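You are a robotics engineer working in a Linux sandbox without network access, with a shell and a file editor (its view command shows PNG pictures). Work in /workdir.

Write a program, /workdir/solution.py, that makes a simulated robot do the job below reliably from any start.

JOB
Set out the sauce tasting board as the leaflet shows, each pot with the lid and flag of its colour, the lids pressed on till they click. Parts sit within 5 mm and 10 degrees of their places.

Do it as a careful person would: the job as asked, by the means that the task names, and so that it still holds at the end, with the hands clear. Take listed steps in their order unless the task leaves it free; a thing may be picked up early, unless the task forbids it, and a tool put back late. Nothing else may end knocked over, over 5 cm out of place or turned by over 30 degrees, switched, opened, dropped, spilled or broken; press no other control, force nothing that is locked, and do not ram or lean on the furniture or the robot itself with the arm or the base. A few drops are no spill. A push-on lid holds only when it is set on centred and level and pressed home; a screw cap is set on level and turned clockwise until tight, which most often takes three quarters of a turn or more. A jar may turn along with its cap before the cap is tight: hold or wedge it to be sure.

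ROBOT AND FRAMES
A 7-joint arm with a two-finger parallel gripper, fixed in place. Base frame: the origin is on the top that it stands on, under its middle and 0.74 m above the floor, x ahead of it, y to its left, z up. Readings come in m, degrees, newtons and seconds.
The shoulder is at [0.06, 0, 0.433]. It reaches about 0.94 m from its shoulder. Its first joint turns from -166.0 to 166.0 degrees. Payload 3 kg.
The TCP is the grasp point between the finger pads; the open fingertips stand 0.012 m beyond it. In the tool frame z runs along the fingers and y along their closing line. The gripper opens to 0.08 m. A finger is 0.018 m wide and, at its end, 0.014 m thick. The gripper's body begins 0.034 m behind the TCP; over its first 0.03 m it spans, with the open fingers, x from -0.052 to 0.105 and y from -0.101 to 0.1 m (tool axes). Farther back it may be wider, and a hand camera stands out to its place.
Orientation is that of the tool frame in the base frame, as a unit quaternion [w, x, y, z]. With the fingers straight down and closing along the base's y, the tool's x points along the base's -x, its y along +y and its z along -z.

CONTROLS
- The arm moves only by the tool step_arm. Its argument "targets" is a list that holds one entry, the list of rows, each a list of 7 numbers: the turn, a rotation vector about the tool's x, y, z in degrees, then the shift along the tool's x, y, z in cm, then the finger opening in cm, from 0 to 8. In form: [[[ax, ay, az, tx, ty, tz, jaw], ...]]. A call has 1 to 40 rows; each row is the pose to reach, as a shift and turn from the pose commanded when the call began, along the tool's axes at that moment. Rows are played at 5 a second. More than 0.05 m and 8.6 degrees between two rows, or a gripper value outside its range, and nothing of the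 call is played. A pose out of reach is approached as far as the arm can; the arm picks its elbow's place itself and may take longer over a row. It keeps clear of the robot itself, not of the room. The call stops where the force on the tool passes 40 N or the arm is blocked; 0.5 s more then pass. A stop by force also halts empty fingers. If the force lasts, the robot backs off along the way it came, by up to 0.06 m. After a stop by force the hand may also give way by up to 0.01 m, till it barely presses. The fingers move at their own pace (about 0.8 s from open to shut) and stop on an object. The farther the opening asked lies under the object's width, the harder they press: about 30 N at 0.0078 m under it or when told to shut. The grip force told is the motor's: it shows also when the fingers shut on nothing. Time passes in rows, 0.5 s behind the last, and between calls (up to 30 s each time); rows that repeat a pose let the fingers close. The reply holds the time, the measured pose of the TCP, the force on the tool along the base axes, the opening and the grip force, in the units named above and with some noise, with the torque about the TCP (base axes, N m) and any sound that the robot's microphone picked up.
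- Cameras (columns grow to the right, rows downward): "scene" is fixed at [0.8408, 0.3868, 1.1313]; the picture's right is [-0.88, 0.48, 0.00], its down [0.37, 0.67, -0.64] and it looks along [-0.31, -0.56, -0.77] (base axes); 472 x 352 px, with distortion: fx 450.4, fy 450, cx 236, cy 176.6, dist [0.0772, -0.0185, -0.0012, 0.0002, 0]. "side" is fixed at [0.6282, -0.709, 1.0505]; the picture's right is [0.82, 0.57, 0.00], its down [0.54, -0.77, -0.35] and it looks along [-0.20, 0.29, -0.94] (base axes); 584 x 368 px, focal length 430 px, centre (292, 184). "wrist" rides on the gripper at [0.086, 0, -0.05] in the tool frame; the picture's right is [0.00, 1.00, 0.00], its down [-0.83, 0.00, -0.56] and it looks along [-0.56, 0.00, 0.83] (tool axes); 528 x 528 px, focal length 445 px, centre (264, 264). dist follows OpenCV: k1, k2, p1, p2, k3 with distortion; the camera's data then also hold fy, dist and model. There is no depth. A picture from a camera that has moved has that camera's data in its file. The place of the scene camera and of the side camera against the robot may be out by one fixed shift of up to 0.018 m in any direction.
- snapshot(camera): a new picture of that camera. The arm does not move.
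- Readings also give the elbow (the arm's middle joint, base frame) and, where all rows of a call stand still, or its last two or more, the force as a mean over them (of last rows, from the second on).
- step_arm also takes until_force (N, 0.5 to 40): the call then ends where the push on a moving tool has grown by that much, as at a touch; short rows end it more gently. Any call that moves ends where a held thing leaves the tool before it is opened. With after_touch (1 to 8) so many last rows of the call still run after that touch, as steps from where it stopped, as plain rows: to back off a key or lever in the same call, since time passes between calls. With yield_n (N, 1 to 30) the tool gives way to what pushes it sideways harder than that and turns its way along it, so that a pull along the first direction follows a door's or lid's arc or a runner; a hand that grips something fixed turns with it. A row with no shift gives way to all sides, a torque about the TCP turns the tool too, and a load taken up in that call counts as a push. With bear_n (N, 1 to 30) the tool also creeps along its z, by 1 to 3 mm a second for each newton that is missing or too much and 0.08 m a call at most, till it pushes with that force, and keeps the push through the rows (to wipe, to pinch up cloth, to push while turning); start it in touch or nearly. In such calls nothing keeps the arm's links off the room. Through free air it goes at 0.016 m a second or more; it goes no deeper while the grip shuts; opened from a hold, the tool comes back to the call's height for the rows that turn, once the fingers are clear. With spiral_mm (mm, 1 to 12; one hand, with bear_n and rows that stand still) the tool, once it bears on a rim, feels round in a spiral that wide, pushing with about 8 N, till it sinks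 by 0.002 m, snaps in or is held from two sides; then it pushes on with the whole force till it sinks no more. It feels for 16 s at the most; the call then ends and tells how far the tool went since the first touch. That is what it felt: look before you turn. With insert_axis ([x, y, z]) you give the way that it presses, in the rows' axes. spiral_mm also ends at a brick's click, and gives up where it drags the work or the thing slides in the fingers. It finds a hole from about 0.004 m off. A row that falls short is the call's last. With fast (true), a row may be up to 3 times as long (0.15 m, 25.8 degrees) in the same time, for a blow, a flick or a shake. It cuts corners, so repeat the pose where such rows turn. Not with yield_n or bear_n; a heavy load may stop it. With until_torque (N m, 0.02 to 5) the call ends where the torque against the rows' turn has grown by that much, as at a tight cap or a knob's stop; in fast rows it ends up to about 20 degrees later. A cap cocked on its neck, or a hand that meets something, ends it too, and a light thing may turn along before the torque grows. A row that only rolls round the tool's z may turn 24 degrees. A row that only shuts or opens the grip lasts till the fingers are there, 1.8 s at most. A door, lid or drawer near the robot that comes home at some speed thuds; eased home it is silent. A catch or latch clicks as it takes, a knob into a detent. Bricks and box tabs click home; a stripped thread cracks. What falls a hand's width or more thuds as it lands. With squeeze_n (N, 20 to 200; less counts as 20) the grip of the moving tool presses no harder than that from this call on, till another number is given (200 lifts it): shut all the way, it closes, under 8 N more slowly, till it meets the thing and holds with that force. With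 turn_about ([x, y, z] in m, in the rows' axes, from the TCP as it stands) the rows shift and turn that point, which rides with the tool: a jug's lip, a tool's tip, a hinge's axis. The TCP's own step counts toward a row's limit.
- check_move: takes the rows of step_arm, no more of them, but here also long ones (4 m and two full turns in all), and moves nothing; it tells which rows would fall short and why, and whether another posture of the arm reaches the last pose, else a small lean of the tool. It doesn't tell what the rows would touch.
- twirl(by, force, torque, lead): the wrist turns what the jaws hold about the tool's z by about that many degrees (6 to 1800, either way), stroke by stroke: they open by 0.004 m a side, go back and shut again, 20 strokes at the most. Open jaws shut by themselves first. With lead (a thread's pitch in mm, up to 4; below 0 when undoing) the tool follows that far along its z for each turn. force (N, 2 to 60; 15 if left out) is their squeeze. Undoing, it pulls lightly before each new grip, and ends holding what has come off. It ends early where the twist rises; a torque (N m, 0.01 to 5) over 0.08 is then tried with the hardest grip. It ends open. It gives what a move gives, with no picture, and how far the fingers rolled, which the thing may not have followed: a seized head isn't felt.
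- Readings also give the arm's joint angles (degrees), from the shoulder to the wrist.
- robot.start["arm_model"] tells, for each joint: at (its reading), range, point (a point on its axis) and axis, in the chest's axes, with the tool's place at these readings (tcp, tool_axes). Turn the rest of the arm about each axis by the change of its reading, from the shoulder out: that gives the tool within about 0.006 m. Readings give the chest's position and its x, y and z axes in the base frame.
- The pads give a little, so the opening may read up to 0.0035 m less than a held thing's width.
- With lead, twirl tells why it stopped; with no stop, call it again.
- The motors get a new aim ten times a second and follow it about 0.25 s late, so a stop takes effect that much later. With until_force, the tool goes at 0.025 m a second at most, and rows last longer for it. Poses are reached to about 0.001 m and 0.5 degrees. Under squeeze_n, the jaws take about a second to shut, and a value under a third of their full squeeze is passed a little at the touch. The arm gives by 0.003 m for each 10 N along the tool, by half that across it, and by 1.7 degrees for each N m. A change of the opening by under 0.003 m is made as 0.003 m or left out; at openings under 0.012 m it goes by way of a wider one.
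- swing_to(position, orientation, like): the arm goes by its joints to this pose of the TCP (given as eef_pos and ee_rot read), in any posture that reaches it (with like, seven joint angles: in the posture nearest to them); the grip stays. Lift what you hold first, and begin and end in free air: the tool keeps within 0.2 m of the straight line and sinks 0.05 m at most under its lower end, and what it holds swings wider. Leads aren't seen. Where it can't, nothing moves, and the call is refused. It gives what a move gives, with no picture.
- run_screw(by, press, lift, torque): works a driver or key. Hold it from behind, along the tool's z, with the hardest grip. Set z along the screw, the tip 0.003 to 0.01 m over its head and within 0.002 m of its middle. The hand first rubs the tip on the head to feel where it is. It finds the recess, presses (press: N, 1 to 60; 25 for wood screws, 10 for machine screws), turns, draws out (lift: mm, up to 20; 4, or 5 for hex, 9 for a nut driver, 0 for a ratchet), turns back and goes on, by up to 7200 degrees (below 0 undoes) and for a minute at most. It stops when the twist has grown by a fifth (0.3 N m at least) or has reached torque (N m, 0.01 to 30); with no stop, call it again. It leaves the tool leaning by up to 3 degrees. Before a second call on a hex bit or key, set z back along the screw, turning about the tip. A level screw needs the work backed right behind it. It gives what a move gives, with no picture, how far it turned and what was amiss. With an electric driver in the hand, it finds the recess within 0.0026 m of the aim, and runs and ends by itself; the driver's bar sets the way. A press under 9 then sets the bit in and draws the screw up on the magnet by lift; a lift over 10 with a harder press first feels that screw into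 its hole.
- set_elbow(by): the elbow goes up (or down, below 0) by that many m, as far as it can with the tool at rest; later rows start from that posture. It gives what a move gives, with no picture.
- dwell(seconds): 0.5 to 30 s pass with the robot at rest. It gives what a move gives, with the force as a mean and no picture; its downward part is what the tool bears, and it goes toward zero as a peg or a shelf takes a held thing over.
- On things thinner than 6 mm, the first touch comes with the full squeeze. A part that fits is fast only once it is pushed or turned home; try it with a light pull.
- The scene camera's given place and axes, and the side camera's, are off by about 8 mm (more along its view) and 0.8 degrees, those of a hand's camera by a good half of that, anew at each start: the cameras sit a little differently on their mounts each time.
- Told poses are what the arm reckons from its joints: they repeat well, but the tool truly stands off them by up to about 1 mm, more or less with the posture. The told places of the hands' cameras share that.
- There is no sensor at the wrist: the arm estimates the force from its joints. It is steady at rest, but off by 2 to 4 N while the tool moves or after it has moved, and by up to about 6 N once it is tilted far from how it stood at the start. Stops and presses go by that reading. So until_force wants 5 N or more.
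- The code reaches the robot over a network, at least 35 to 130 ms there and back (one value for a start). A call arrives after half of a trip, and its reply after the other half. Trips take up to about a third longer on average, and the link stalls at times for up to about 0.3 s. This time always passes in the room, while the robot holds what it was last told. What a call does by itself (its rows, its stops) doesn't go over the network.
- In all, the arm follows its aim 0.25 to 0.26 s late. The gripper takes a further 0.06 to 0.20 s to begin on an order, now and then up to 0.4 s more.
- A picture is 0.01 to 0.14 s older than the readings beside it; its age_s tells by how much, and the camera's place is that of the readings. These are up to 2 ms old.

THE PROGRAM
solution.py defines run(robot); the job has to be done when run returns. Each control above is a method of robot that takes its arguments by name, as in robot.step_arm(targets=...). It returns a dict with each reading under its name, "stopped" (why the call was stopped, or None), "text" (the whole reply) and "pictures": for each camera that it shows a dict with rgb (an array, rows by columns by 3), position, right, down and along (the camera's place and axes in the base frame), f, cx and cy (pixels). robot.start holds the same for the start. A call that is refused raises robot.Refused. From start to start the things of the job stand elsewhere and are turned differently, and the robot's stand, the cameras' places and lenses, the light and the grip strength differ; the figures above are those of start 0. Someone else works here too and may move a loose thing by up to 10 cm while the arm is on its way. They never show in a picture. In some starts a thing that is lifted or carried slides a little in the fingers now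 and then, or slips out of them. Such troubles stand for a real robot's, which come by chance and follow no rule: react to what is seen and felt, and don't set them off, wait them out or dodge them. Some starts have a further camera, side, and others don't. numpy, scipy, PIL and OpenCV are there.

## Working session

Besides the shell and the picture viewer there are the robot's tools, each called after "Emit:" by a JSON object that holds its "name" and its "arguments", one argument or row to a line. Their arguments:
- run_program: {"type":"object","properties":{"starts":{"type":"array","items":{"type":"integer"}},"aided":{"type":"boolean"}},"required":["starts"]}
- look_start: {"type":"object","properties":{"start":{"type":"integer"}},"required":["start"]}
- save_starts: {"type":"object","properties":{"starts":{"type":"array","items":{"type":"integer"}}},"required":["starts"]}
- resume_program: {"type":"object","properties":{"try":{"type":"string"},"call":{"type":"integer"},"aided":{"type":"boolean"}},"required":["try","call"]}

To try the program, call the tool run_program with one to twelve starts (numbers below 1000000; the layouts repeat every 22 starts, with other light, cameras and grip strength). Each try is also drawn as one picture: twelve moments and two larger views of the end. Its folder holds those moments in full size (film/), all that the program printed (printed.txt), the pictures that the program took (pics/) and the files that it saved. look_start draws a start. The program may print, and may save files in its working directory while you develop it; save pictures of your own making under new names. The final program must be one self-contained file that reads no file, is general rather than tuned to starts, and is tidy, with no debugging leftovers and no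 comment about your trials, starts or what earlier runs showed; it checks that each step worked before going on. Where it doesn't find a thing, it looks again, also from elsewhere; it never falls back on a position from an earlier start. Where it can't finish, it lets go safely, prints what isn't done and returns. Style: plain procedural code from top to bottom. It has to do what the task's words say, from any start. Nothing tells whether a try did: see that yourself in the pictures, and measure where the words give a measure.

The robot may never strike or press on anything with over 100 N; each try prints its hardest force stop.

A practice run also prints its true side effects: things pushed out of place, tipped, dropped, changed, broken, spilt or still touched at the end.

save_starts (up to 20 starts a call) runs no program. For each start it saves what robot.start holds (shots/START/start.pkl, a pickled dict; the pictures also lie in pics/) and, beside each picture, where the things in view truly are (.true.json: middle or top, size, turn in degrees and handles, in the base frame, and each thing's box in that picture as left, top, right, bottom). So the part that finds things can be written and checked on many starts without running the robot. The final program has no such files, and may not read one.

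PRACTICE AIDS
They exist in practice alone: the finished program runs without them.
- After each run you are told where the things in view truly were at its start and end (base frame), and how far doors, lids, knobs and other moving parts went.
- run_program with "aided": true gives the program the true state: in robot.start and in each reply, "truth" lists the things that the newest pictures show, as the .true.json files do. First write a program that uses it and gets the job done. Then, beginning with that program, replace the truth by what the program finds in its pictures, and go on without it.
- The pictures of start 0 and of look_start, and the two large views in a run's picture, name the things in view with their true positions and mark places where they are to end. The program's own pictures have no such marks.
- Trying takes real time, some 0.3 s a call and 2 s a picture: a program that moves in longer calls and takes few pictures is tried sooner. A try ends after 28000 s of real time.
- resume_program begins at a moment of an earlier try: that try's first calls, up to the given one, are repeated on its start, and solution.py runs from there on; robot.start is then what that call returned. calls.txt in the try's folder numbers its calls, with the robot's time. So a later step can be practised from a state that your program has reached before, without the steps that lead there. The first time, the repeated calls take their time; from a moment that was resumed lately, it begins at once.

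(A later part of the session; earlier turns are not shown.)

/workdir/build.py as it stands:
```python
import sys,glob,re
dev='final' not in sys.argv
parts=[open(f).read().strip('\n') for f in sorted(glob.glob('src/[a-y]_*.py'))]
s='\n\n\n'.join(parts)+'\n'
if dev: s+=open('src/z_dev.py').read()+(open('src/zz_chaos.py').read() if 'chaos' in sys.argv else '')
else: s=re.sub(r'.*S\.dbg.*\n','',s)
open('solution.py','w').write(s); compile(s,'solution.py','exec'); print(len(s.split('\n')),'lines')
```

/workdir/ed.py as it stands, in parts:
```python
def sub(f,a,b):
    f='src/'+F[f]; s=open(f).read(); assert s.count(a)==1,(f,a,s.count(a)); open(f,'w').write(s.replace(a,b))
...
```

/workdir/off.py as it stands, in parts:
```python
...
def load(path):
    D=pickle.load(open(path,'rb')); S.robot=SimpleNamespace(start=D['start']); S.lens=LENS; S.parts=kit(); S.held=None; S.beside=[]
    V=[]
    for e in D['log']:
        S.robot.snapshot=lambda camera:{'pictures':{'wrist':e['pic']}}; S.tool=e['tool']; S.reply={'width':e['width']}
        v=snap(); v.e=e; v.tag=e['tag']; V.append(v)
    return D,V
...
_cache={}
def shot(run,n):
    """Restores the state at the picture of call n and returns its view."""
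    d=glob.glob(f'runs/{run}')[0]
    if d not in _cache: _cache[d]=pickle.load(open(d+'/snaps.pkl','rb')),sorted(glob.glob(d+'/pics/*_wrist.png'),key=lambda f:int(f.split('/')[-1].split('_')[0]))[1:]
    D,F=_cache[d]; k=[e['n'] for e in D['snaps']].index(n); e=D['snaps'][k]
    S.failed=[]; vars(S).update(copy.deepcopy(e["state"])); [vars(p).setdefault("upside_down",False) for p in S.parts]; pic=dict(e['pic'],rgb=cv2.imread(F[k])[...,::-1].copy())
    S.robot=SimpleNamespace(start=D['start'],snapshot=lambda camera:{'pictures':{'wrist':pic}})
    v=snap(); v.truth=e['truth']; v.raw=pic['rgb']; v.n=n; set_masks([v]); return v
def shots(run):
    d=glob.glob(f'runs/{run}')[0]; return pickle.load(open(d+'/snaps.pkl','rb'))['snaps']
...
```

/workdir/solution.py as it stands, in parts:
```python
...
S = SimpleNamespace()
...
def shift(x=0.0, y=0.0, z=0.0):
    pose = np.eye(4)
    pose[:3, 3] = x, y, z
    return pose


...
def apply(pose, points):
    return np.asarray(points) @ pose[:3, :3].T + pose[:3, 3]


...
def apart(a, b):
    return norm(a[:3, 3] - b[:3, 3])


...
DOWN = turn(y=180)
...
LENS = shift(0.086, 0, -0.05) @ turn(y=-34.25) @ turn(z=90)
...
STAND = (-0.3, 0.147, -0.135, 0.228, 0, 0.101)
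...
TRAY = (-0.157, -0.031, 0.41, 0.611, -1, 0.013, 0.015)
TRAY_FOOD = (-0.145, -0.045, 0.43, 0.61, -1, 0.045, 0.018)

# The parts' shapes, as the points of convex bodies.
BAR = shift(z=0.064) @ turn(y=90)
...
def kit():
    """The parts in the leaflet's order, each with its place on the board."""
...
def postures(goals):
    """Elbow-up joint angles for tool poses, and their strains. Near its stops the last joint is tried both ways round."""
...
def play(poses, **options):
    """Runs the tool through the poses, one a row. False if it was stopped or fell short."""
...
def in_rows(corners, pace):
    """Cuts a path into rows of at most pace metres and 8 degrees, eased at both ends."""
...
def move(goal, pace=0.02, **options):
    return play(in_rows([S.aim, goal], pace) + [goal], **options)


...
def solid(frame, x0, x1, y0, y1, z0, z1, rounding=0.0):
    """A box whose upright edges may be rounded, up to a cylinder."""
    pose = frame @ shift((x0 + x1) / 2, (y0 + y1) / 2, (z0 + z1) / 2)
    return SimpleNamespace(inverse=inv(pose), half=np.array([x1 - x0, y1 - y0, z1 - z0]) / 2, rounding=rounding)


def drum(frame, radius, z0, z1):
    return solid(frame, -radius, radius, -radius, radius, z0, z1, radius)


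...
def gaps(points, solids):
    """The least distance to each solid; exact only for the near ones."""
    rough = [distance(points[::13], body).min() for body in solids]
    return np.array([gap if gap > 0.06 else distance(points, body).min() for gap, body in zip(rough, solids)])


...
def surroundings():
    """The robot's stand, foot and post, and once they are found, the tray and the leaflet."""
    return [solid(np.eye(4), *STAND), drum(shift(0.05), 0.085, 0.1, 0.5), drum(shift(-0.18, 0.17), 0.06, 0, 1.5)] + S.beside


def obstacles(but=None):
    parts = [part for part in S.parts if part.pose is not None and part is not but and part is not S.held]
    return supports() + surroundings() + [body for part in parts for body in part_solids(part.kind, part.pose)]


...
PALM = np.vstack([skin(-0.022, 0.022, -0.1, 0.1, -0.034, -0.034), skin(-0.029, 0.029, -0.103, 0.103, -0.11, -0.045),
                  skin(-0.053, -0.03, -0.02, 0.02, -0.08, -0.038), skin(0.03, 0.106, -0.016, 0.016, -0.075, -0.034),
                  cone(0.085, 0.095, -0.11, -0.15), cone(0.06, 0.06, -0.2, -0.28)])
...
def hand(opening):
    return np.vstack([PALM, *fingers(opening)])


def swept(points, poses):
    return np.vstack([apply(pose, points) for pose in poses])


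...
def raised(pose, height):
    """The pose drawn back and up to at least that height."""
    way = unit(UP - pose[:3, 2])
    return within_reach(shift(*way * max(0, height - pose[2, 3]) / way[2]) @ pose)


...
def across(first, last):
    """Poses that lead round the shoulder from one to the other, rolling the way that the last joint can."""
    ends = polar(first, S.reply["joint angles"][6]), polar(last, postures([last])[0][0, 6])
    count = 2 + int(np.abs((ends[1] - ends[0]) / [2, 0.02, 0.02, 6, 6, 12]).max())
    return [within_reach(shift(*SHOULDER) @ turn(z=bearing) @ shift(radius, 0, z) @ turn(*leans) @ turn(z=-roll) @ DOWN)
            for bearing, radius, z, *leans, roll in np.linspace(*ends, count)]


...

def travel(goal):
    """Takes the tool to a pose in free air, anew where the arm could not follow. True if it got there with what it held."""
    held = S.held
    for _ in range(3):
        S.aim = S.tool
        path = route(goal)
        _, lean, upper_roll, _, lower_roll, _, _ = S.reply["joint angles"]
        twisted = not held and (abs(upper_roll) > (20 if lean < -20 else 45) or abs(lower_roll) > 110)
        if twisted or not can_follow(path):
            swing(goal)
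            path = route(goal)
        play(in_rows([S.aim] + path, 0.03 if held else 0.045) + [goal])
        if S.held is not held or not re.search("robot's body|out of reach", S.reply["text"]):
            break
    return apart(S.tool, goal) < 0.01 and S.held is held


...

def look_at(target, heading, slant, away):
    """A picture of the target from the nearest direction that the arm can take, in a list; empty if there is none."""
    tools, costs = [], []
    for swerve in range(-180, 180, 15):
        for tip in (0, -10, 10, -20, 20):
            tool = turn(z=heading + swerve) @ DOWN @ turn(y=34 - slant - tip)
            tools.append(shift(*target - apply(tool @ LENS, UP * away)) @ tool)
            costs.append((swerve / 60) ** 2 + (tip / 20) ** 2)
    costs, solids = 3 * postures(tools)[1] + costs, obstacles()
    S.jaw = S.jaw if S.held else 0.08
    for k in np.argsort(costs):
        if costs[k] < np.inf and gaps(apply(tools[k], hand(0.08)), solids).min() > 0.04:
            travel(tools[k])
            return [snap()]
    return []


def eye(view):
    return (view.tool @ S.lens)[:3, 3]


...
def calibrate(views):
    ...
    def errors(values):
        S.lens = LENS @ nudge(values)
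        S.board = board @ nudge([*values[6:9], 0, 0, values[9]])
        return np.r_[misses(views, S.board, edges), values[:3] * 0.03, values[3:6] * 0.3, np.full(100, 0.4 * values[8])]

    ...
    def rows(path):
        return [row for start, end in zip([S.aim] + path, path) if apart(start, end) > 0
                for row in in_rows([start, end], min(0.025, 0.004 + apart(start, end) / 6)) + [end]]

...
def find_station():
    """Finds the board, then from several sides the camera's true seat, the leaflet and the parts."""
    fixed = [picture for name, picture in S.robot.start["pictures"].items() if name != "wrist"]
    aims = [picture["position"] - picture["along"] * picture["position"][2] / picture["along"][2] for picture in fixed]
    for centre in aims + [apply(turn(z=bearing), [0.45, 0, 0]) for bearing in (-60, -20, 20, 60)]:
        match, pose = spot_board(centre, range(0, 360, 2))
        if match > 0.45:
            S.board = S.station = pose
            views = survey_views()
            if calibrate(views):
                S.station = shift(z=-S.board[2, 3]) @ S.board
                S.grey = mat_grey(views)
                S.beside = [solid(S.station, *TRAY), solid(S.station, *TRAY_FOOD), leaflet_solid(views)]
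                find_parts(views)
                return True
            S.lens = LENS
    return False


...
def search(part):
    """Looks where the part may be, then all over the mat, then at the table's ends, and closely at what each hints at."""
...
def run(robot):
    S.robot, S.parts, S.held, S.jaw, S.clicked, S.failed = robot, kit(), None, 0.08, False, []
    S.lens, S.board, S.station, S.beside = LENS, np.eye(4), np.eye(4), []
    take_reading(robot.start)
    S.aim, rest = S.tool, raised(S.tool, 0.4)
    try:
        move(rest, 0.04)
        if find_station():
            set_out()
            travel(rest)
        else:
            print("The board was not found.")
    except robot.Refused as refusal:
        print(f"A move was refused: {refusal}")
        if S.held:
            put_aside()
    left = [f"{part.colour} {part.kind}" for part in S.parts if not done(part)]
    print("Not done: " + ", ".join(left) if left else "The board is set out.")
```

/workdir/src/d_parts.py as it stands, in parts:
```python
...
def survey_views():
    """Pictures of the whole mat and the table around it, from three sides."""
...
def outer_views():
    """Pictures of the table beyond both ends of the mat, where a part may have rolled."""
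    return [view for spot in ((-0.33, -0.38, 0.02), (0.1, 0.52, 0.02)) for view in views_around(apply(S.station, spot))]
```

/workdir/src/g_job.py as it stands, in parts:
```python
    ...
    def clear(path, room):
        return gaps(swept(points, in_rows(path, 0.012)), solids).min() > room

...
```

```bash
cd /workdir && cp -r src src_032 && cat ed.py && python3 - <<'E'
exec(open('ed.py').read())
sub('a','TRAY_FOOD = (-0.145, -0.045, 0.43, 0.61, -1, 0.045, 0.018)\n','TRAY_FOOD = (-0.145, -0.045, 0.43, 0.61, -1, 0.045, 0.018)\nWALLS = ((-2, 2, -2, -0.635, -1, 2), (-2, -0.54, -2, 2, -1, 2))\n')
sub('b','''    """The robot's stand, foot and post, and once they are found, the tray and the leaflet."""
    return [solid(np.eye(4), *STAND), drum(shift(0.05), 0.085, 0.1, 0.5), drum(shift(-0.18, 0.17), 0.06, 0, 1.5)] + S.beside
''','''    """The robot's stand, foot and post, and once the board is found, the tray, the leaflet and the walls."""
    own = [solid(np.eye(4), *STAND), drum(shift(0.05), 0.085, 0.1, 0.5), drum(shift(-0.18, 0.17), 0.06, 0, 1.5)]
    return own + S.beside + S.walls
''')
sub('b','''def travel(goal):''','''def back_off(rows):
    """Goes back a little from something that the arm has met on these rows, and notes where they led."""
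    S.barred.append(rows[-1])
    reached = np.argmin([apart(S.tool, row) for row in rows])
    move(rows[max(0, reached - 2)], 0.01)


def travel(goal):''')
sub('b','''        play(in_rows([S.aim] + path, 0.03 if held else 0.045) + [goal])
''','''        rows = [S.aim] + in_rows([S.aim] + path, 0.03 if held else 0.045) + [goal]
        if not play(rows[1:]) and re.search("passed its limit|was blocked", S.reply["text"]):
            back_off(rows)
''')
sub('c','''def look_at(''','''def may_look_from(tool):
    """Whether the hand has ample room at this pose, and on its way there past the walls."""
    return (gaps(apply(tool, hand(0.08)), obstacles()).min() > 0.04 and all(apart(tool, pose) > 0.15 for pose in S.barred)
            and all(gaps(swept(PALM, across(raised(S.board @ DOWN, 0.3), tool)), S.walls) > 0.06))


def look_at(''')
sub('c','''    costs, solids = 3 * postures(tools)[1] + costs, obstacles()
''','''    costs = 3 * postures(tools)[1] + costs
''')
sub('c','''gaps(apply(tools[k], hand(0.08)), solids).min() > 0.04:''','''may_look_from(tools[k]):''')
sub('g','''            S.board = S.station = pose
''','''            S.board, S.station, S.walls = pose, pose, [solid(pose, *wall) for wall in WALLS]
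''')
sub('g','''            S.lens = LENS
''','''            S.lens, S.walls = LENS, []
''')
sub('g','''    S.robot, S.parts, S.held, S.jaw, S.clicked, S.failed = robot, kit(), None, 0.08, False, []
    S.lens, S.board, S.station, S.beside = LENS, np.eye(4), np.eye(4), []
''','''    S.robot, S.parts, S.held, S.jaw, S.clicked, S.failed, S.barred = robot, kit(), None, 0.08, False, [], []
    S.lens, S.board, S.station, S.beside, S.walls = LENS, np.eye(4), np.eye(4), [], []
''')
E
python3 build.py final; sed -n 1,40p solution.py; grep -h "robot's body" runs/03*/log.txt runs/02*/log.txt | sed 's/.*!STOP//' | cut -c1-140 | sed 's/row [0-9]*//' | sort | uniq -c | head -5; grep -n "def spot_board" -A25 solution.py
```

```text
def sub(f,a,b):
    f='src/'+F[f]; s=open(f).read(); assert s.count(a)==1,(f,a,s.count(a)); open(f,'w').write(s.replace(a,b))
def between(f,a,b,new):
    f='src/'+F[f]; s=open(f).read(); i=s.index(a); j=s.index(b,i) if b else len(s); open(f,'w').write(s[:i]+new+s[j:])
import os
F={n[0]:n for n in os.listdir('src') if n.endswith('.py')}
1684 lines
"""Sets out the sauce tasting board in the leaflet's order: pots, lids, flags, cups, handles.

Lengths are in metres, angles in degrees, poses are 4x4 matrices in the base frame.
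The board's frame lies on the table under its middle, x towards its labelled front, y along it.
A part's frame lies in the middle of its foot, z towards its top.
"""
import re
from itertools import product
from types import SimpleNamespace

import cv2
import numpy as np
from numpy.linalg import inv, norm
from scipy import ndimage
from scipy.optimize import least_squares, linprog
from scipy.spatial.transform import Rotation

# What is known at present: the robot's readings, the board's pose, the parts, and what the hand holds.
S = SimpleNamespace()


# ---------------------------------------------------------------- geometry

def shift(x=0.0, y=0.0, z=0.0):
    pose = np.eye(4)
    pose[:3, 3] = x, y, z
    return pose


def turn(x=0.0, y=0.0, z=0.0):
    pose = np.eye(4)
    pose[:3, :3] = cv2.Rodrigues(np.radians([float(x), float(y), float(z)]))[0]
    return pose


def nudge(six):
    """A small motion given as three millimetres and three degrees."""
    return shift(*np.asarray(six[:3]) / 1000) @ turn(*six[3:6])


      1  676.4 #371  . step_ 6  [236.8 -44.4 81.7] F [-0 1 -1] w12.9 q [100 -31 -152 170 -47 13 -186]  ["out of reach, approached as far as the arm 
      1  676.4 #372    check: would fall short: , 2, 3, 4, 5, 6, 7, 8, 9, 10, 19, 20 (row 1: the arm would meet the robot's body; short by 0.03
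      1  879.8 #400   . step_ 8  [242.8 -56.0 149.7] F [1 1 2] w79.6 q [56 -24 -106 174 -20 33 -207]  ["out of reach, approached as far as the arm c
      1  907.1 #454  check: would fall short: , 28, 29, 30 (row 27: the arm would meet the robot's body; short by 0.01 m and 1.0 degrees; anot
      1  931.7 #451   check: would fall short:  (row 17: the arm would meet the robot's body; short by 0.039 m and 0.0 degrees; another postur
699:def spot_board(centre, headings):
700-    """Looks down on a spot and searches the picture for the board's pattern of wells."""
701-    views = look_at(centre, bearing_of(centre), 8, 0.62)
702-    set_masks(views, lambda view, part: part is S.held)
703-    for view in views:
704-        corner = shift(*centre[:2] - 0.51)
705-        pixels = project(view, sheet_of(corner, 341, 341, 0.003, BOARD_TOP))
706-        edges = edge_map(SimpleNamespace(tone=sample(view.tone, pixels), maps={}), 0.8) * sample(view.mask, pixels)[..., None]
707-        match, pose = best_overlay(edges / len(BOARD_LINES), 0.003, lambda spin: (
708-            apply(spin, BOARD_LINES[:, :3]), -doubled(apply(spin, BOARD_LINES[:, 3:])[:, 1::-1])), headings)
709-        if pose is not None:
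710-            return match, corner @ pose
711-    return 0, None
712-
713-
714-def calibrate(views):
715-    """Fits the camera's seat on the hand and the board's pose to pictures from several sides."""
716-    set_masks(views)
717-    slid = [best_slide(view, S.board, BOARD_LINES[::3], grid(-0.03, 0.03, -0.03, 0.03, -0.012, 0.012, 0.003)) for view in views]
718-    views = [view for view, (_, match) in zip(views, slid) if match > 40]
719-    guesses = [pose for pose, match in slid if match > 40]
720-    board, values = S.board, np.zeros(10)
721-    if len(views) < 3:
722-        return False
723-
724-    def errors(values):
```

```bash
cd /workdir && sed -i 's/S.failed=\[\]; vars(S).update/S.failed=[]; S.barred=[]; S.walls=[]; vars(S).update/; s/S.held=None; S.beside=\[\]/S.held=None; S.beside=[]; S.walls=[]; S.barred=[]/' off.py && cat > t82.py <<'E'
exec(open('off.py').read())
import re as _re
runs={}
for d in sorted(glob.glob('runs/03[12]_start*')+glob.glob('runs/02[578]_start*')):
    if os.path.exists(d+'/snaps.pkl'): runs[int(d.split('start')[1])%22]=d[5:]
for lay in (6,4,8,11,18,21):
    run=runs[lay]; n=shots(run)[14]['n']; v=shot(run,n); _cache.clear()
    res=[]
    for walls in ([],[solid(S.station,*w) for w in WALLS]):
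        S.walls=walls; got=[]; travel=lambda t:got.append(t); sn=snap; snap=lambda:0; t0=time.time()
        survey_views(); outer_views(); snap=sn; res.append(got)
    W=[solid(S.station,*w) for w in WALLS]
    print(lay,run,len(res[0]),len(res[1]),f'{time.time()-t0:.1f}s')
    for got in res: print('   ',[int(gaps(apply(t,hand(.08)),W).min()*1e3) for t in got])
    if lay==18: print([ (t[:3,3]*1e3).astype(int).tolist() for t in res[1]])
E
python3 t82.py; grep -n "state\b\|state=" src/z_dev.py | head
```

```text
6 031_start402 15 15 1.1s
    [347, 545, 688, 629, 421, 231, 186, 388, 615, 152, 105, 33, 505, 530, 597]
    [347, 545, 688, 629, 421, 231, 186, 388, 615, 152, 105, 91, 505, 530, 597]
4 031_start400 15 15 1.1s
    [347, 545, 512, 545, 421, 231, 186, 388, 565, 155, 106, 33, 507, 528, 570]
    [347, 545, 512, 545, 421, 231, 186, 388, 565, 155, 106, 72, 507, 528, 570]
8 031_start404 15 15 1.7s
    [347, 508, 497, 545, 421, 231, 186, 388, 534, 155, 106, 33, 512, 525, 562]
    [347, 508, 497, 545, 421, 231, 186, 388, 534, 155, 106, 72, 512, 525, 562]
11 031_start407 15 15 1.0s
    [347, 545, 688, 629, 490, 231, 111, 388, 615, 152, 105, 33, 505, 530, 574]
    [347, 545, 688, 629, 490, 231, 111, 388, 615, 152, 105, 67, 505, 530, 574]
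18 032_start414 15 12 1.1s
    [246, 584, 533, 463, 493, 231, -8, 374, 504, -17, -26, -70, 418, 488, 604]
    [246, 584, 533, 463, 493, 231, 84, 374, 504, 418, 488, 604]
[[464, 7, 363], [368, 402, 319], [328, 686, 391], [233, 570, 410], [258, 286, 352], [370, -9, 400], [477, -150, 325], [400, 141, 289], [296, 445, 391], [206, 783, 265], [279, 698, 265], [390, 709, 265]]
21 032_start417 15 15 1.0s
    [347, 508, 512, 545, 421, 231, 186, 388, 516, 155, 107, 33, 512, 524, 561]
    [347, 508, 512, 545, 421, 231, 186, 388, 516, 155, 107, 92, 512, 524, 561]
28:                _L.snaps.append(dict(n=_L.n,pic={a:b for a,b in p.items() if a!='rgb'},truth=_L.truth,state=copy.deepcopy({a:b for a,b in vars(S).items() if a!='robot'})))
```

```bash
cd /workdir && python3 build.py final && grep -nE "_log|dbg|chaos|open\(|truth" solution.py; awk 'length>130' solution.py | wc -l; python3 -m pyflakes solution.py 2>&1 | head; python3 - <<'E'
import re,ast
s=open('solution.py').read(); t=ast.parse(s)
names=[n.name for n in t.body if isinstance(n,ast.FunctionDef)]+[x.id for n in t.body if isinstance(n,ast.Assign) for x in ast.walk(n.targets[0]) if isinstance(x,ast.Name)]
print([n for n in names if len(re.findall(r'\b'+n+r'\b',s))<2])
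E
cp solution.py final3.py; cp -r src src_final3
```

```text
1684 lines
0
python3.13: No module named pyflakes
[]
```

Emit:
{"name": "run_program", "arguments": {
  "starts": [500,501,502,503,504,505,506,507,508,509,510,511]
}}

```text
start 500: the program ran to its end; ended at 768 s after 387 calls; force stops 0; side effects: none; picture: runs/033_start500/film.png
truly, at the start (base frame, m): maple sauce pot middle [0.485, -0.72, 0.031], turned -77.0 degrees; yellow flag middle [0.44, -0.326, 0.05], turned 90.0 degrees; ginger sauce pot middle [0.345, -0.685, 0.031], turned 90.0 degrees; orange flag middle [0.44, -0.462, 0.05], turned 90.0 degrees; chilli sauce pot middle [0.524, -0.567, 0.022], turned -84.0 degrees; red flag middle [0.44, -0.258, 0.05], turned 90.0 degrees; herb sauce pot middle [0.236, -0.613, 0.031], turned 92.0 degrees; green flag middle [0.44, -0.394, 0.05], turned 90.0 degrees; celery cup middle [0.102, -0.698, 0.022], turned -95.0 degrees; carrot cup middle [0.375, -0.597, 0.055], turned -28.0 degrees; board handle middle [0.238, -0.12, 0.046], turned 90.0 degrees; board handle middle [0.238, -0.04, 0.046], turned 90.0 degrees; yellow pot lid middle [0.355, -0.123, 0.016], turned 90.0 degrees; orange pot lid middle [0.48, -0.113, 0.016], turned -1.0 degrees; red pot lid middle [0.367, 0.009, 0.016], turned 5.0 degrees; green pot lid middle [0.495, -0.027, 0.014], turned 71.0 degrees
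truly, at the end (base frame, m): maple sauce pot middle [0.316, -0.468, 0.043], turned 135.0 degrees; yellow flag middle [0.271, -0.468, 0.062], turned -90.0 degrees; ginger sauce pot middle [0.316, -0.396, 0.043], turned 147.0 degrees; orange flag middle [0.268, -0.396, 0.062], turned 90.0 degrees; chilli sauce pot middle [0.317, -0.324, 0.043], turned 97.0 degrees; red flag middle [0.268, -0.325, 0.062], turned 90.0 degrees; herb sauce pot middle [0.318, -0.253, 0.043], turned 80.0 degrees; green flag middle [0.267, -0.252, 0.062], turned 90.0 degrees; celery cup middle [0.226, -0.432, 0.067], turned -117.0 degrees; carrot cup middle [0.226, -0.288, 0.067], turned -37.0 degrees; board handle middle [0.276, -0.204, 0.058], turned 90.0 degrees; board handle middle [0.275, -0.516, 0.058], turned -90.0 degrees; yellow pot lid middle [0.316, -0.468, 0.062], turned 21.0 degrees; orange pot lid middle [0.316, -0.396, 0.062], turned -63.0 degrees; red pot lid middle [0.317, -0.324, 0.062], turned -44.0 degrees; green pot lid middle [0.318, -0.253, 0.062], turned -170.0 degrees
The board is set out.

start 501: the program ran to its end; ended at 652 s after 344 calls; force stops 0; side effects: none; picture: runs/033_start501/film.png
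truly, at the start (base frame, m): maple sauce pot middle [0.393, -0.685, 0.031], turned -87.0 degrees; yellow flag middle [0.49, -0.326, 0.05], turned 90.0 degrees; ginger sauce pot middle [0.451, -0.529, 0.031], turned 98.0 degrees; orange flag middle [0.49, -0.462, 0.05], turned 90.0 degrees; chilli sauce pot middle [0.558, -0.367, 0.026], turned -16.0 degrees; red flag middle [0.49, -0.258, 0.05], turned 90.0 degrees; herb sauce pot middle [0.279, -0.693, 0.031], turned -99.0 degrees; green flag middle [0.49, -0.394, 0.05], turned 90.0 degrees; celery cup middle [0.29, -0.597, 0.055], turned 90.0 degrees; carrot cup middle [0.525, -0.585, 0.055], turned 120.0 degrees; board handle middle [0.288, -0.12, 0.046], turned 90.0 degrees; board handle middle [0.288, -0.04, 0.046], turned 90.0 degrees; yellow pot lid middle [0.386, -0.112, 0.016], turned 177.0 degrees; orange pot lid middle [0.534, -0.177, 0.016], turned -56.0 degrees; red pot lid middle [0.411, 0.031, 0.013], turned 116.0 degrees; green pot lid middle [0.518, 0.012, 0.014], turned -156.0 degrees
truly, at the end (base frame, m): maple sauce pot middle [0.367, -0.468, 0.043], turned -84.0 degrees; yellow flag middle [0.319, -0.468, 0.062], turned -90.0 degrees; ginger sauce pot middle [0.367, -0.396, 0.043], turned 54.0 degrees; orange flag middle [0.321, -0.396, 0.062], turned 90.0 degrees; chilli sauce pot middle [0.366, -0.324, 0.043], turned 132.0 degrees; red flag middle [0.319, -0.324, 0.062], turned -90.0 degrees; herb sauce pot middle [0.368, -0.252, 0.043], turned -40.0 degrees; green flag middle [0.32, -0.252, 0.062], turned 90.0 degrees; celery cup middle [0.277, -0.433, 0.067], turned 113.0 degrees; carrot cup middle [0.277, -0.289, 0.067], turned 111.0 degrees; board handle middle [0.325, -0.517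, 0.058], turned -90.0 degrees; board handle middle [0.326, -0.204, 0.058], turned 90.0 degrees; yellow pot lid middle [0.367, -0.468, 0.062], turned 154.0 degrees; orange pot lid middle [0.367, -0.396, 0.062], turned -103.0 degrees; red pot lid middle [0.366, -0.324, 0.062], turned 164.0 degrees; green pot lid middle [0.368, -0.252, 0.062], turned -131.0 degrees
The board is set out.

start 502: the program ran to its end; ended at 718 s after 355 calls; force stops 0; side effects: none; picture: runs/033_start502/film.png
truly, at the start (base frame, m): maple sauce pot middle [0.41, -0.004, 0.031], turned -137.0 degrees; yellow flag middle [0.39, 0.324, 0.05], turned 90.0 degrees; ginger sauce pot middle [0.236, -0.063, 0.031], turned 74.0 degrees; orange flag middle [0.39, 0.188, 0.05], turned 90.0 degrees; chilli sauce pot middle [0.456, 0.158, 0.026], turned -63.0 degrees; red flag middle [0.39, 0.392, 0.05], turned 90.0 degrees; herb sauce pot middle [0.472, 0.258, 0.022], turned -88.0 degrees; green flag middle [0.39, 0.256, 0.05], turned 90.0 degrees; celery cup middle [0.215, 0.022, 0.055], turned -166.0 degrees; carrot cup middle [0.349, 0.174, 0.055], turned -6.0 degrees; board handle middle [0.188, 0.53, 0.046], turned 90.0 degrees; board handle middle [0.188, 0.61, 0.046], turned 90.0 degrees; yellow pot lid middle [0.32, 0.556, 0.016], turned 1.0 degrees; orange pot lid middle [0.447, 0.438, 0.014], turned 10.0 degrees; red pot lid middle [0.246, 0.682, 0.013], turned 156.0 degrees; green pot lid middle [0.366, 0.678, 0.014], turned 63.0 degrees
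truly, at the end (base frame, m): maple sauce pot middle [0.268, 0.182, 0.043], turned -4.0 degrees; yellow flag middle [0.219, 0.184, 0.062], turned 90.0 degrees; ginger sauce pot middle [0.267, 0.254, 0.043], turned -176.0 degrees; orange flag middle [0.22, 0.253, 0.062], turned 90.0 degrees; chilli sauce pot middle [0.267, 0.326, 0.043], turned -152.0 degrees; red flag middle [0.219, 0.325, 0.062], turned 90.0 degrees; herb sauce pot middle [0.267, 0.398, 0.043], turned 148.0 degrees; green flag middle [0.218, 0.398, 0.062], turned 90.0 degrees; celery cup middle [0.177, 0.218, 0.067], turned -133.0 degrees; carrot cup middle [0.176, 0.362, 0.067], turned -31.0 degrees; board handle middle [0.226, 0.446, 0.058], turned 90.0 degrees; board handle middle [0.224, 0.134, 0.058], turned 90.0 degrees; yellow pot lid middle [0.268, 0.182, 0.062], turned 69.0 degrees; orange pot lid middle [0.267, 0.254, 0.062], turned -110.0 degrees; red pot lid middle [0.267, 0.326, 0.062], turned -18.0 degrees; green pot lid middle [0.267, 0.398, 0.062], turned 59.0 degrees
The board is set out.

start 503: the program ran to its end; ended at 666 s after 343 calls; force stops 0; side effects: none; picture: runs/033_start503/film.png
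truly, at the start (base frame, m): maple sauce pot middle [0.482, -0.691, 0.031], turned 156.0 degrees; yellow flag middle [0.44, -0.326, 0.05], turned 90.0 degrees; ginger sauce pot middle [0.482, -0.46, 0.031], turned 0.0 degrees; orange flag middle [0.44, -0.462, 0.05], turned 90.0 degrees; chilli sauce pot middle [0.295, -0.574, 0.031], turned 8.0 degrees; red flag middle [0.44, -0.258, 0.05], turned 90.0 degrees; herb sauce pot middle [0.337, -0.649, 0.031], turned 6.0 degrees; green flag middle [0.44, -0.394, 0.05], turned 90.0 degrees; celery cup middle [0.178, -0.665, 0.055], turned -158.0 degrees; carrot cup middle [0.317, -0.738, 0.055], turned -42.0 degrees; board handle middle [0.238, -0.12, 0.046], turned 90.0 degrees; board handle middle [0.238, -0.04, 0.046], turned 90.0 degrees; yellow pot lid middle [0.355, -0.123, 0.016], turned 90.0 degrees; orange pot lid middle [0.483, -0.153, 0.016], turned -71.0 degrees; red pot lid middle [0.503, 0.033, 0.011], turned 106.0 degrees; green pot lid middle [0.453, -0.068, 0.016], turned 14.0 degrees
truly, at the end (base frame, m): maple sauce pot middle [0.317, -0.468, 0.043], turned 154.0 degrees; yellow flag middle [0.269, -0.468, 0.062], turned -90.0 degrees; ginger sauce pot middle [0.317, -0.395, 0.043], turned -33.0 degrees; orange flag middle [0.269, -0.397, 0.062], turned 90.0 degrees; chilli sauce pot middle [0.317, -0.325, 0.043], turned 62.0 degrees; red flag middle [0.271, -0.324, 0.062], turned 90.0 degrees; herb sauce pot middle [0.316, -0.252, 0.043], turned -65.0 degrees; green flag middle [0.269, -0.252, 0.062], turned 90.0 degrees; celery cup middle [0.227, -0.431, 0.067], turned -146.0 degrees; carrot cup middle [0.228, -0.288, 0.067], turned -154.0 degrees; board handle middle [0.275, -0.204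, 0.058], turned 90.0 degrees; board handle middle [0.274, -0.516, 0.058], turned 90.0 degrees; yellow pot lid middle [0.317, -0.468, 0.062], turned 24.0 degrees; orange pot lid middle [0.317, -0.395, 0.062], turned -130.0 degrees; red pot lid middle [0.317, -0.325, 0.062], turned 21.0 degrees; green pot lid middle [0.316, -0.252, 0.062], turned -34.0 degrees
The board is set out.

start 504: the program ran to its end; ended at 816 s after 407 calls; force stops 0; side effects: none; picture: runs/033_start504/film.png
truly, at the start (base frame, m): maple sauce pot middle [0.532, -0.703, 0.031], turned -69.0 degrees; yellow flag middle [0.49, -0.326, 0.05], turned 90.0 degrees; ginger sauce pot middle [0.439, -0.72, 0.031], turned -73.0 degrees; orange flag middle [0.49, -0.462, 0.05], turned 90.0 degrees; chilli sauce pot middle [0.492, -0.534, 0.031], turned 49.0 degrees; red flag middle [0.49, -0.258, 0.05], turned 90.0 degrees; herb sauce pot middle [0.272, -0.577, 0.031], turned 14.0 degrees; green flag middle [0.49, -0.394, 0.05], turned 90.0 degrees; celery cup middle [0.294, -0.785, 0.021], turned -20.0 degrees; carrot cup middle [0.171, -0.682, 0.021], turned 69.0 degrees; board handle middle [0.288, -0.12, 0.046], turned 90.0 degrees; board handle middle [0.288, -0.04, 0.046], turned 90.0 degrees; yellow pot lid middle [0.429, -0.141, 0.016], turned -72.0 degrees; orange pot lid middle [0.526, -0.148, 0.016], turned -81.0 degrees; red pot lid middle [0.405, -0.033, 0.016], turned 90.0 degrees; green pot lid middle [0.487, 0.034, 0.013], turned -81.0 degrees
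truly, at the end (base frame, m): maple sauce pot middle [0.367, -0.469, 0.043], turned 28.0 degrees; yellow flag middle [0.321, -0.468, 0.062], turned -90.0 degrees; ginger sauce pot middle [0.367, -0.396, 0.043], turned -44.0 degrees; orange flag middle [0.319, -0.396, 0.062], turned 90.0 degrees; chilli sauce pot middle [0.368, -0.325, 0.043], turned 58.0 degrees; red flag middle [0.317, -0.324, 0.062], turned -90.0 degrees; herb sauce pot middle [0.367, -0.253, 0.043], turned 75.0 degrees; green flag middle [0.319, -0.255, 0.062], turned 90.0 degrees; celery cup middle [0.276, -0.433, 0.067], turned 84.0 degrees; carrot cup middle [0.278, -0.289, 0.067], turned 156.0 degrees; board handle middle [0.325, -0.204, 0.058], turned 90.0 degrees; board handle middle [0.325, -0.517, 0.058], turned -90.0 degrees; yellow pot lid middle [0.367, -0.469, 0.062], turned -47.0 degrees; orange pot lid middle [0.367, -0.396, 0.062], turned -137.0 degrees; red pot lid middle [0.368, -0.325, 0.062], turned 96.0 degrees; green pot lid middle [0.367, -0.253, 0.062], turned -79.0 degrees
The board is set out.

start 505: the program ran to its end; ended at 797 s after 390 calls; force stops 0; side effects: none; picture: runs/033_start505/film.png
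truly, at the start (base frame, m): maple sauce pot middle [0.433, -0.736, 0.031], turned 60.0 degrees; yellow flag middle [0.49, -0.376, 0.05], turned 90.0 degrees; ginger sauce pot middle [0.315, -0.736, 0.031], turned -11.0 degrees; orange flag middle [0.49, -0.512, 0.05], turned 90.0 degrees; chilli sauce pot middle [0.578, -0.415, 0.022], turned 94.0 degrees; red flag middle [0.49, -0.308, 0.05], turned 90.0 degrees; herb sauce pot middle [0.285, -0.631, 0.031], turned 33.0 degrees; green flag middle [0.49, -0.444, 0.05], turned 90.0 degrees; celery cup middle [0.164, -0.755, 0.021], turned -100.0 degrees; carrot cup middle [0.472, -0.59, 0.055], turned 85.0 degrees; board handle middle [0.288, -0.17, 0.046], turned 90.0 degrees; board handle middle [0.288, -0.09, 0.046], turned 90.0 degrees; yellow pot lid middle [0.551, -0.25, 0.013], turned 87.0 degrees; orange pot lid middle [0.55, -0.144, 0.013], turned 95.0 degrees; red pot lid middle [0.423, -0.187, 0.016], turned -90.0 degrees; green pot lid middle [0.485, -0.037, 0.016], turned -14.0 degrees
truly, at the end (base frame, m): maple sauce pot middle [0.367, -0.519, 0.043], turned -85.0 degrees; yellow flag middle [0.321, -0.518, 0.062], turned -90.0 degrees; ginger sauce pot middle [0.367, -0.446, 0.043], turned 10.0 degrees; orange flag middle [0.319, -0.446, 0.062], turned -90.0 degrees; chilli sauce pot middle [0.367, -0.374, 0.043], turned -45.0 degrees; red flag middle [0.319, -0.374, 0.062], turned -90.0 degrees; herb sauce pot middle [0.367, -0.303, 0.043], turned 61.0 degrees; green flag middle [0.319, -0.303, 0.062], turned -90.0 degrees; celery cup middle [0.276, -0.482, 0.067], turned 132.0 degrees; carrot cup middle [0.278, -0.338, 0.067], turned -78.0 degrees; board handle middle [0.325, -0.567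, 0.058], turned 90.0 degrees; board handle middle [0.325, -0.256, 0.058], turned 90.0 degrees; yellow pot lid middle [0.367, -0.519, 0.062], turned 45.0 degrees; orange pot lid middle [0.367, -0.446, 0.062], turned 57.0 degrees; red pot lid middle [0.367, -0.374, 0.062], turned -64.0 degrees; green pot lid middle [0.367, -0.303, 0.062], turned -19.0 degrees
The board is set out.

start 506: the program ran to its end; ended at 831 s after 421 calls; force stops 0; side effects: none; picture: runs/033_start506/film.png
truly, at the start (base frame, m): maple sauce pot middle [0.464, -0.655, 0.031], turned 17.0 degrees; yellow flag middle [0.44, -0.326, 0.05], turned 90.0 degrees; ginger sauce pot middle [0.379, -0.736, 0.031], turned 34.0 degrees; orange flag middle [0.44, -0.462, 0.05], turned 90.0 degrees; chilli sauce pot middle [0.505, -0.358, 0.027], turned 142.0 degrees; red flag middle [0.44, -0.258, 0.05], turned 90.0 degrees; herb sauce pot middle [0.345, -0.597, 0.031], turned 90.0 degrees; green flag middle [0.44, -0.394, 0.05], turned 90.0 degrees; celery cup middle [0.18, -0.792, 0.021], turned -160.0 degrees; carrot cup middle [0.209, -0.673, 0.055], turned 3.0 degrees; board handle middle [0.238, -0.12, 0.046], turned 90.0 degrees; board handle middle [0.238, -0.04, 0.046], turned 90.0 degrees; yellow pot lid middle [0.447, -0.154, 0.016], turned -176.0 degrees; orange pot lid middle [0.495, -0.268, 0.014], turned 157.0 degrees; red pot lid middle [0.304, 0.023, 0.015], turned 1.0 degrees; green pot lid middle [0.47, 0.027, 0.013], turned -78.0 degrees
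truly, at the end (base frame, m): maple sauce pot middle [0.317, -0.469, 0.043], turned 20.0 degrees; yellow flag middle [0.271, -0.468, 0.062], turned -90.0 degrees; ginger sauce pot middle [0.317, -0.396, 0.043], turned 33.0 degrees; orange flag middle [0.271, -0.397, 0.062], turned 90.0 degrees; chilli sauce pot middle [0.317, -0.325, 0.043], turned -58.0 degrees; red flag middle [0.269, -0.324, 0.062], turned 90.0 degrees; herb sauce pot middle [0.316, -0.251, 0.043], turned 79.0 degrees; green flag middle [0.269, -0.255, 0.062], turned 90.0 degrees; celery cup middle [0.226, -0.432, 0.067], turned -157.0 degrees; carrot cup middle [0.227, -0.287, 0.067], turned -57.0 degrees; board handle middle [0.276, -0.204, 0.058], turned 90.0 degrees; board handle middle [0.276, -0.517, 0.058], turned -90.0 degrees; yellow pot lid middle [0.317, -0.469, 0.062], turned 97.0 degrees; orange pot lid middle [0.317, -0.396, 0.062], turned -38.0 degrees; red pot lid middle [0.317, -0.325, 0.062], turned -152.0 degrees; green pot lid middle [0.316, -0.251, 0.062], turned -28.0 degrees
The black handle slipped out of the fingers.
The black handle slipped out of the fingers.
The board is set out.

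start 507: the program ran to its end; ended at 712 s after 361 calls; force stops 0; side effects: none; picture: runs/033_start507/film.png
truly, at the start (base frame, m): maple sauce pot middle [0.523, -0.676, 0.022], turned -77.0 degrees; yellow flag middle [0.44, -0.326, 0.05], turned 90.0 degrees; ginger sauce pot middle [0.322, -0.688, 0.031], turned 162.0 degrees; orange flag middle [0.44, -0.462, 0.05], turned 90.0 degrees; chilli sauce pot middle [0.506, -0.508, 0.026], turned 121.0 degrees; red flag middle [0.44, -0.258, 0.05], turned 90.0 degrees; herb sauce pot middle [0.408, -0.604, 0.031], turned -5.0 degrees; green flag middle [0.44, -0.394, 0.05], turned 90.0 degrees; celery cup middle [0.423, -0.529, 0.055], turned -8.0 degrees; carrot cup middle [0.204, -0.663, 0.055], turned -166.0 degrees; board handle middle [0.238, -0.12, 0.046], turned 90.0 degrees; board handle middle [0.238, -0.04, 0.046], turned 90.0 degrees; yellow pot lid middle [0.355, -0.123, 0.016], turned 90.0 degrees; orange pot lid middle [0.506, -0.221, 0.012], turned 36.0 degrees; red pot lid middle [0.403, 0.013, 0.016], turned -109.0 degrees; green pot lid middle [0.485, 0.028, 0.012], turned -1.0 degrees
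truly, at the end (base frame, m): maple sauce pot middle [0.317, -0.468, 0.043], turned 109.0 degrees; yellow flag middle [0.267, -0.468, 0.062], turned -90.0 degrees; ginger sauce pot middle [0.317, -0.395, 0.043], turned -163.0 degrees; orange flag middle [0.269, -0.396, 0.062], turned 90.0 degrees; chilli sauce pot middle [0.317, -0.324, 0.043], turned -63.0 degrees; red flag middle [0.269, -0.324, 0.062], turned 90.0 degrees; herb sauce pot middle [0.316, -0.252, 0.043], turned 16.0 degrees; green flag middle [0.271, -0.253, 0.062], turned 90.0 degrees; celery cup middle [0.227, -0.432, 0.067], turned -13.0 degrees; carrot cup middle [0.228, -0.288, 0.067], turned 130.0 degrees; board handle middle [0.274, -0.516, 0.058], turned -90.0 degrees; board handle middle [0.275, -0.204, 0.058], turned 90.0 degrees; yellow pot lid middle [0.317, -0.468, 0.062], turned 21.0 degrees; orange pot lid middle [0.317, -0.395, 0.062], turned 18.0 degrees; red pot lid middle [0.317, -0.324, 0.062], turned -168.0 degrees; green pot lid middle [0.316, -0.252, 0.062], turned 61.0 degrees
The board is set out.

start 508: the program ran to its end; ended at 665 s after 357 calls; force stops 0; side effects: none; picture: runs/033_start508/film.png
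truly, at the start (base frame, m): maple sauce pot middle [0.45, -0.722, 0.031], turned -170.0 degrees; yellow flag middle [0.44, -0.326, 0.05], turned 90.0 degrees; ginger sauce pot middle [0.319, -0.687, 0.031], turned 35.0 degrees; orange flag middle [0.44, -0.462, 0.05], turned 90.0 degrees; chilli sauce pot middle [0.504, -0.574, 0.027], turned -112.0 degrees; red flag middle [0.44, -0.258, 0.05], turned 90.0 degrees; herb sauce pot middle [0.156, -0.638, 0.027], turned -173.0 degrees; green flag middle [0.44, -0.394, 0.05], turned 90.0 degrees; celery cup middle [0.24, -0.597, 0.055], turned 90.0 degrees; carrot cup middle [0.208, -0.722, 0.055], turned -131.0 degrees; board handle middle [0.238, -0.12, 0.046], turned 90.0 degrees; board handle middle [0.238, -0.04, 0.046], turned 90.0 degrees; yellow pot lid middle [0.355, -0.123, 0.016], turned 90.0 degrees; orange pot lid middle [0.471, -0.165, 0.016], turned 145.0 degrees; red pot lid middle [0.355, -0.033, 0.016], turned 90.0 degrees; green pot lid middle [0.445, -0.001, 0.016], turned 147.0 degrees
truly, at the end (base frame, m): maple sauce pot middle [0.317, -0.468, 0.043], turned 65.0 degrees; yellow flag middle [0.269, -0.468, 0.062], turned -90.0 degrees; ginger sauce pot middle [0.317, -0.396, 0.043], turned 35.0 degrees; orange flag middle [0.267, -0.396, 0.062], turned 90.0 degrees; chilli sauce pot middle [0.317, -0.324, 0.043], turned 156.0 degrees; red flag middle [0.271, -0.325, 0.062], turned 90.0 degrees; herb sauce pot middle [0.317, -0.253, 0.043], turned -53.0 degrees; green flag middle [0.271, -0.254, 0.062], turned 90.0 degrees; celery cup middle [0.226, -0.433, 0.067], turned 114.0 degrees; carrot cup middle [0.228, -0.288, 0.067], turned 168.0 degrees; board handle middle [0.275, -0.204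, 0.058], turned 90.0 degrees; board handle middle [0.275, -0.517, 0.058], turned 90.0 degrees; yellow pot lid middle [0.317, -0.468, 0.062], turned 21.0 degrees; orange pot lid middle [0.317, -0.396, 0.062], turned 81.0 degrees; red pot lid middle [0.317, -0.324, 0.062], turned 31.0 degrees; green pot lid middle [0.317, -0.253, 0.062], turned 93.0 degrees
The green pot slipped out of the fingers.
The board is set out.

start 509: the program ran to its end; ended at 711 s after 368 calls; force stops 0; side effects: none; picture: runs/033_start509/film.png
truly, at the start (base frame, m): maple sauce pot middle [0.443, -0.732, 0.031], turned -163.0 degrees; yellow flag middle [0.44, -0.326, 0.05], turned 90.0 degrees; ginger sauce pot middle [0.405, -0.644, 0.031], turned -91.0 degrees; orange flag middle [0.44, -0.462, 0.05], turned 90.0 degrees; chilli sauce pot middle [0.429, -0.568, 0.031], turned -132.0 degrees; red flag middle [0.44, -0.258, 0.05], turned 90.0 degrees; herb sauce pot middle [0.34, -0.577, 0.031], turned 83.0 degrees; green flag middle [0.44, -0.394, 0.05], turned 90.0 degrees; celery cup middle [0.26, -0.605, 0.055], turned 0.0 degrees; carrot cup middle [0.197, -0.66, 0.055], turned -6.0 degrees; board handle middle [0.238, -0.12, 0.046], turned 90.0 degrees; board handle middle [0.238, -0.04, 0.046], turned 90.0 degrees; yellow pot lid middle [0.36, -0.148, 0.016], turned 89.0 degrees; orange pot lid middle [0.501, -0.191, 0.013], turned -64.0 degrees; red pot lid middle [0.355, -0.033, 0.016], turned 90.0 degrees; green pot lid middle [0.503, -0.021, 0.013], turned -49.0 degrees
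truly, at the end (base frame, m): maple sauce pot middle [0.317, -0.469, 0.043], turned 66.0 degrees; yellow flag middle [0.267, -0.466, 0.062], turned -90.0 degrees; ginger sauce pot middle [0.317, -0.396, 0.043], turned -66.0 degrees; orange flag middle [0.267, -0.396, 0.062], turned 90.0 degrees; chilli sauce pot middle [0.317, -0.324, 0.043], turned -126.0 degrees; red flag middle [0.267, -0.325, 0.062], turned 90.0 degrees; herb sauce pot middle [0.318, -0.252, 0.043], turned -19.0 degrees; green flag middle [0.269, -0.252, 0.062], turned 90.0 degrees; celery cup middle [0.227, -0.432, 0.067], turned -20.0 degrees; carrot cup middle [0.228, -0.289, 0.067], turned 6.0 degrees; board handle middle [0.276, -0.204, 0.058], turned 90.0 degrees; board handle middle [0.275, -0.516, 0.058], turned 90.0 degrees; yellow pot lid middle [0.317, -0.469, 0.062], turned -167.0 degrees; orange pot lid middle [0.317, -0.396, 0.062], turned -113.0 degrees; red pot lid middle [0.317, -0.324, 0.062], turned 69.0 degrees; green pot lid middle [0.318, -0.252, 0.062], turned 67.0 degrees
The board is set out.

start 510: the program ran to its end; ended at 772 s after 401 calls; force stops 0; side effects: none; picture: runs/033_start510/film.png
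truly, at the start (base frame, m): maple sauce pot middle [0.513, -0.707, 0.031], turned 42.0 degrees; yellow flag middle [0.49, -0.326, 0.05], turned 90.0 degrees; ginger sauce pot middle [0.364, -0.737, 0.031], turned -113.0 degrees; orange flag middle [0.49, -0.462, 0.05], turned 90.0 degrees; chilli sauce pot middle [0.556, -0.466, 0.026], turned -70.0 degrees; red flag middle [0.49, -0.258, 0.05], turned 90.0 degrees; herb sauce pot middle [0.558, -0.298, 0.026], turned 22.0 degrees; green flag middle [0.49, -0.394, 0.05], turned 90.0 degrees; celery cup middle [0.376, -0.585, 0.055], turned 137.0 degrees; carrot cup middle [0.17, -0.722, 0.022], turned 84.0 degrees; board handle middle [0.288, -0.12, 0.046], turned 90.0 degrees; board handle middle [0.288, -0.04, 0.046], turned 90.0 degrees; yellow pot lid middle [0.405, -0.123, 0.016], turned 90.0 degrees; orange pot lid middle [0.543, -0.122, 0.015], turned 106.0 degrees; red pot lid middle [0.39, -0.034, 0.016], turned 21.0 degrees; green pot lid middle [0.55, 0.001, 0.012], turned -20.0 degrees
truly, at the end (base frame, m): maple sauce pot middle [0.367, -0.469, 0.043], turned 157.0 degrees; yellow flag middle [0.318, -0.468, 0.062], turned -90.0 degrees; ginger sauce pot middle [0.366, -0.397, 0.043], turned -129.0 degrees; orange flag middle [0.319, -0.397, 0.062], turned 90.0 degrees; chilli sauce pot middle [0.366, -0.324, 0.043], turned 113.0 degrees; red flag middle [0.318, -0.324, 0.062], turned -90.0 degrees; herb sauce pot middle [0.366, -0.252, 0.043], turned -157.0 degrees; green flag middle [0.317, -0.253, 0.062], turned 90.0 degrees; celery cup middle [0.276, -0.432, 0.067], turned 162.0 degrees; carrot cup middle [0.277, -0.289, 0.067], turned -6.0 degrees; board handle middle [0.324, -0.517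, 0.058], turned -90.0 degrees; board handle middle [0.323, -0.204, 0.058], turned 90.0 degrees; yellow pot lid middle [0.367, -0.469, 0.062], turned -159.0 degrees; orange pot lid middle [0.366, -0.397, 0.062], turned 61.0 degrees; red pot lid middle [0.366, -0.324, 0.062], turned -74.0 degrees; green pot lid middle [0.366, -0.252, 0.062], turned 59.0 degrees
The board is set out.

start 511: the program ran to its end; ended at 720 s after 365 calls; force stops 0; side effects: none; picture: runs/033_start511/film.png
truly, at the start (base frame, m): maple sauce pot middle [0.486, -0.728, 0.031], turned 82.0 degrees; yellow flag middle [0.44, -0.326, 0.05], turned 90.0 degrees; ginger sauce pot middle [0.485, -0.568, 0.031], turned 146.0 degrees; orange flag middle [0.44, -0.462, 0.05], turned 90.0 degrees; chilli sauce pot middle [0.489, -0.273, 0.031], turned 175.0 degrees; red flag middle [0.44, -0.258, 0.05], turned 90.0 degrees; herb sauce pot middle [0.395, -0.499, 0.031], turned -2.0 degrees; green flag middle [0.44, -0.394, 0.05], turned 90.0 degrees; celery cup middle [0.334, -0.591, 0.055], turned -46.0 degrees; carrot cup middle [0.26, -0.708, 0.055], turned -35.0 degrees; board handle middle [0.238, -0.12, 0.046], turned 90.0 degrees; board handle middle [0.238, -0.04, 0.046], turned 90.0 degrees; yellow pot lid middle [0.355, -0.123, 0.016], turned 90.0 degrees; orange pot lid middle [0.457, -0.182, 0.016], turned -119.0 degrees; red pot lid middle [0.31, 0.031, 0.013], turned 30.0 degrees; green pot lid middle [0.493, 0.007, 0.012], turned -74.0 degrees
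truly, at the end (base frame, m): maple sauce pot middle [0.317, -0.468, 0.043], turned -149.0 degrees; yellow flag middle [0.269, -0.468, 0.062], turned -90.0 degrees; ginger sauce pot middle [0.316, -0.396, 0.043], turned 146.0 degrees; orange flag middle [0.271, -0.396, 0.062], turned 90.0 degrees; chilli sauce pot middle [0.317, -0.324, 0.043], turned 141.0 degrees; red flag middle [0.269, -0.324, 0.062], turned 90.0 degrees; herb sauce pot middle [0.317, -0.252, 0.043], turned 94.0 degrees; green flag middle [0.268, -0.253, 0.062], turned 90.0 degrees; celery cup middle [0.227, -0.433, 0.067], turned -59.0 degrees; carrot cup middle [0.227, -0.288, 0.067], turned -22.0 degrees; board handle middle [0.275, -0.204, 0.058], turned 90.0 degrees; board handle middle [0.275, -0.516, 0.058], turned 90.0 degrees; yellow pot lid middle [0.317, -0.468, 0.062], turned 118.0 degrees; orange pot lid middle [0.316, -0.396, 0.062], turned 167.0 degrees; red pot lid middle [0.317, -0.324, 0.062], turned -116.0 degrees; green pot lid middle [0.317, -0.252, 0.062], turned 22.0 degrees
The board is set out.
```

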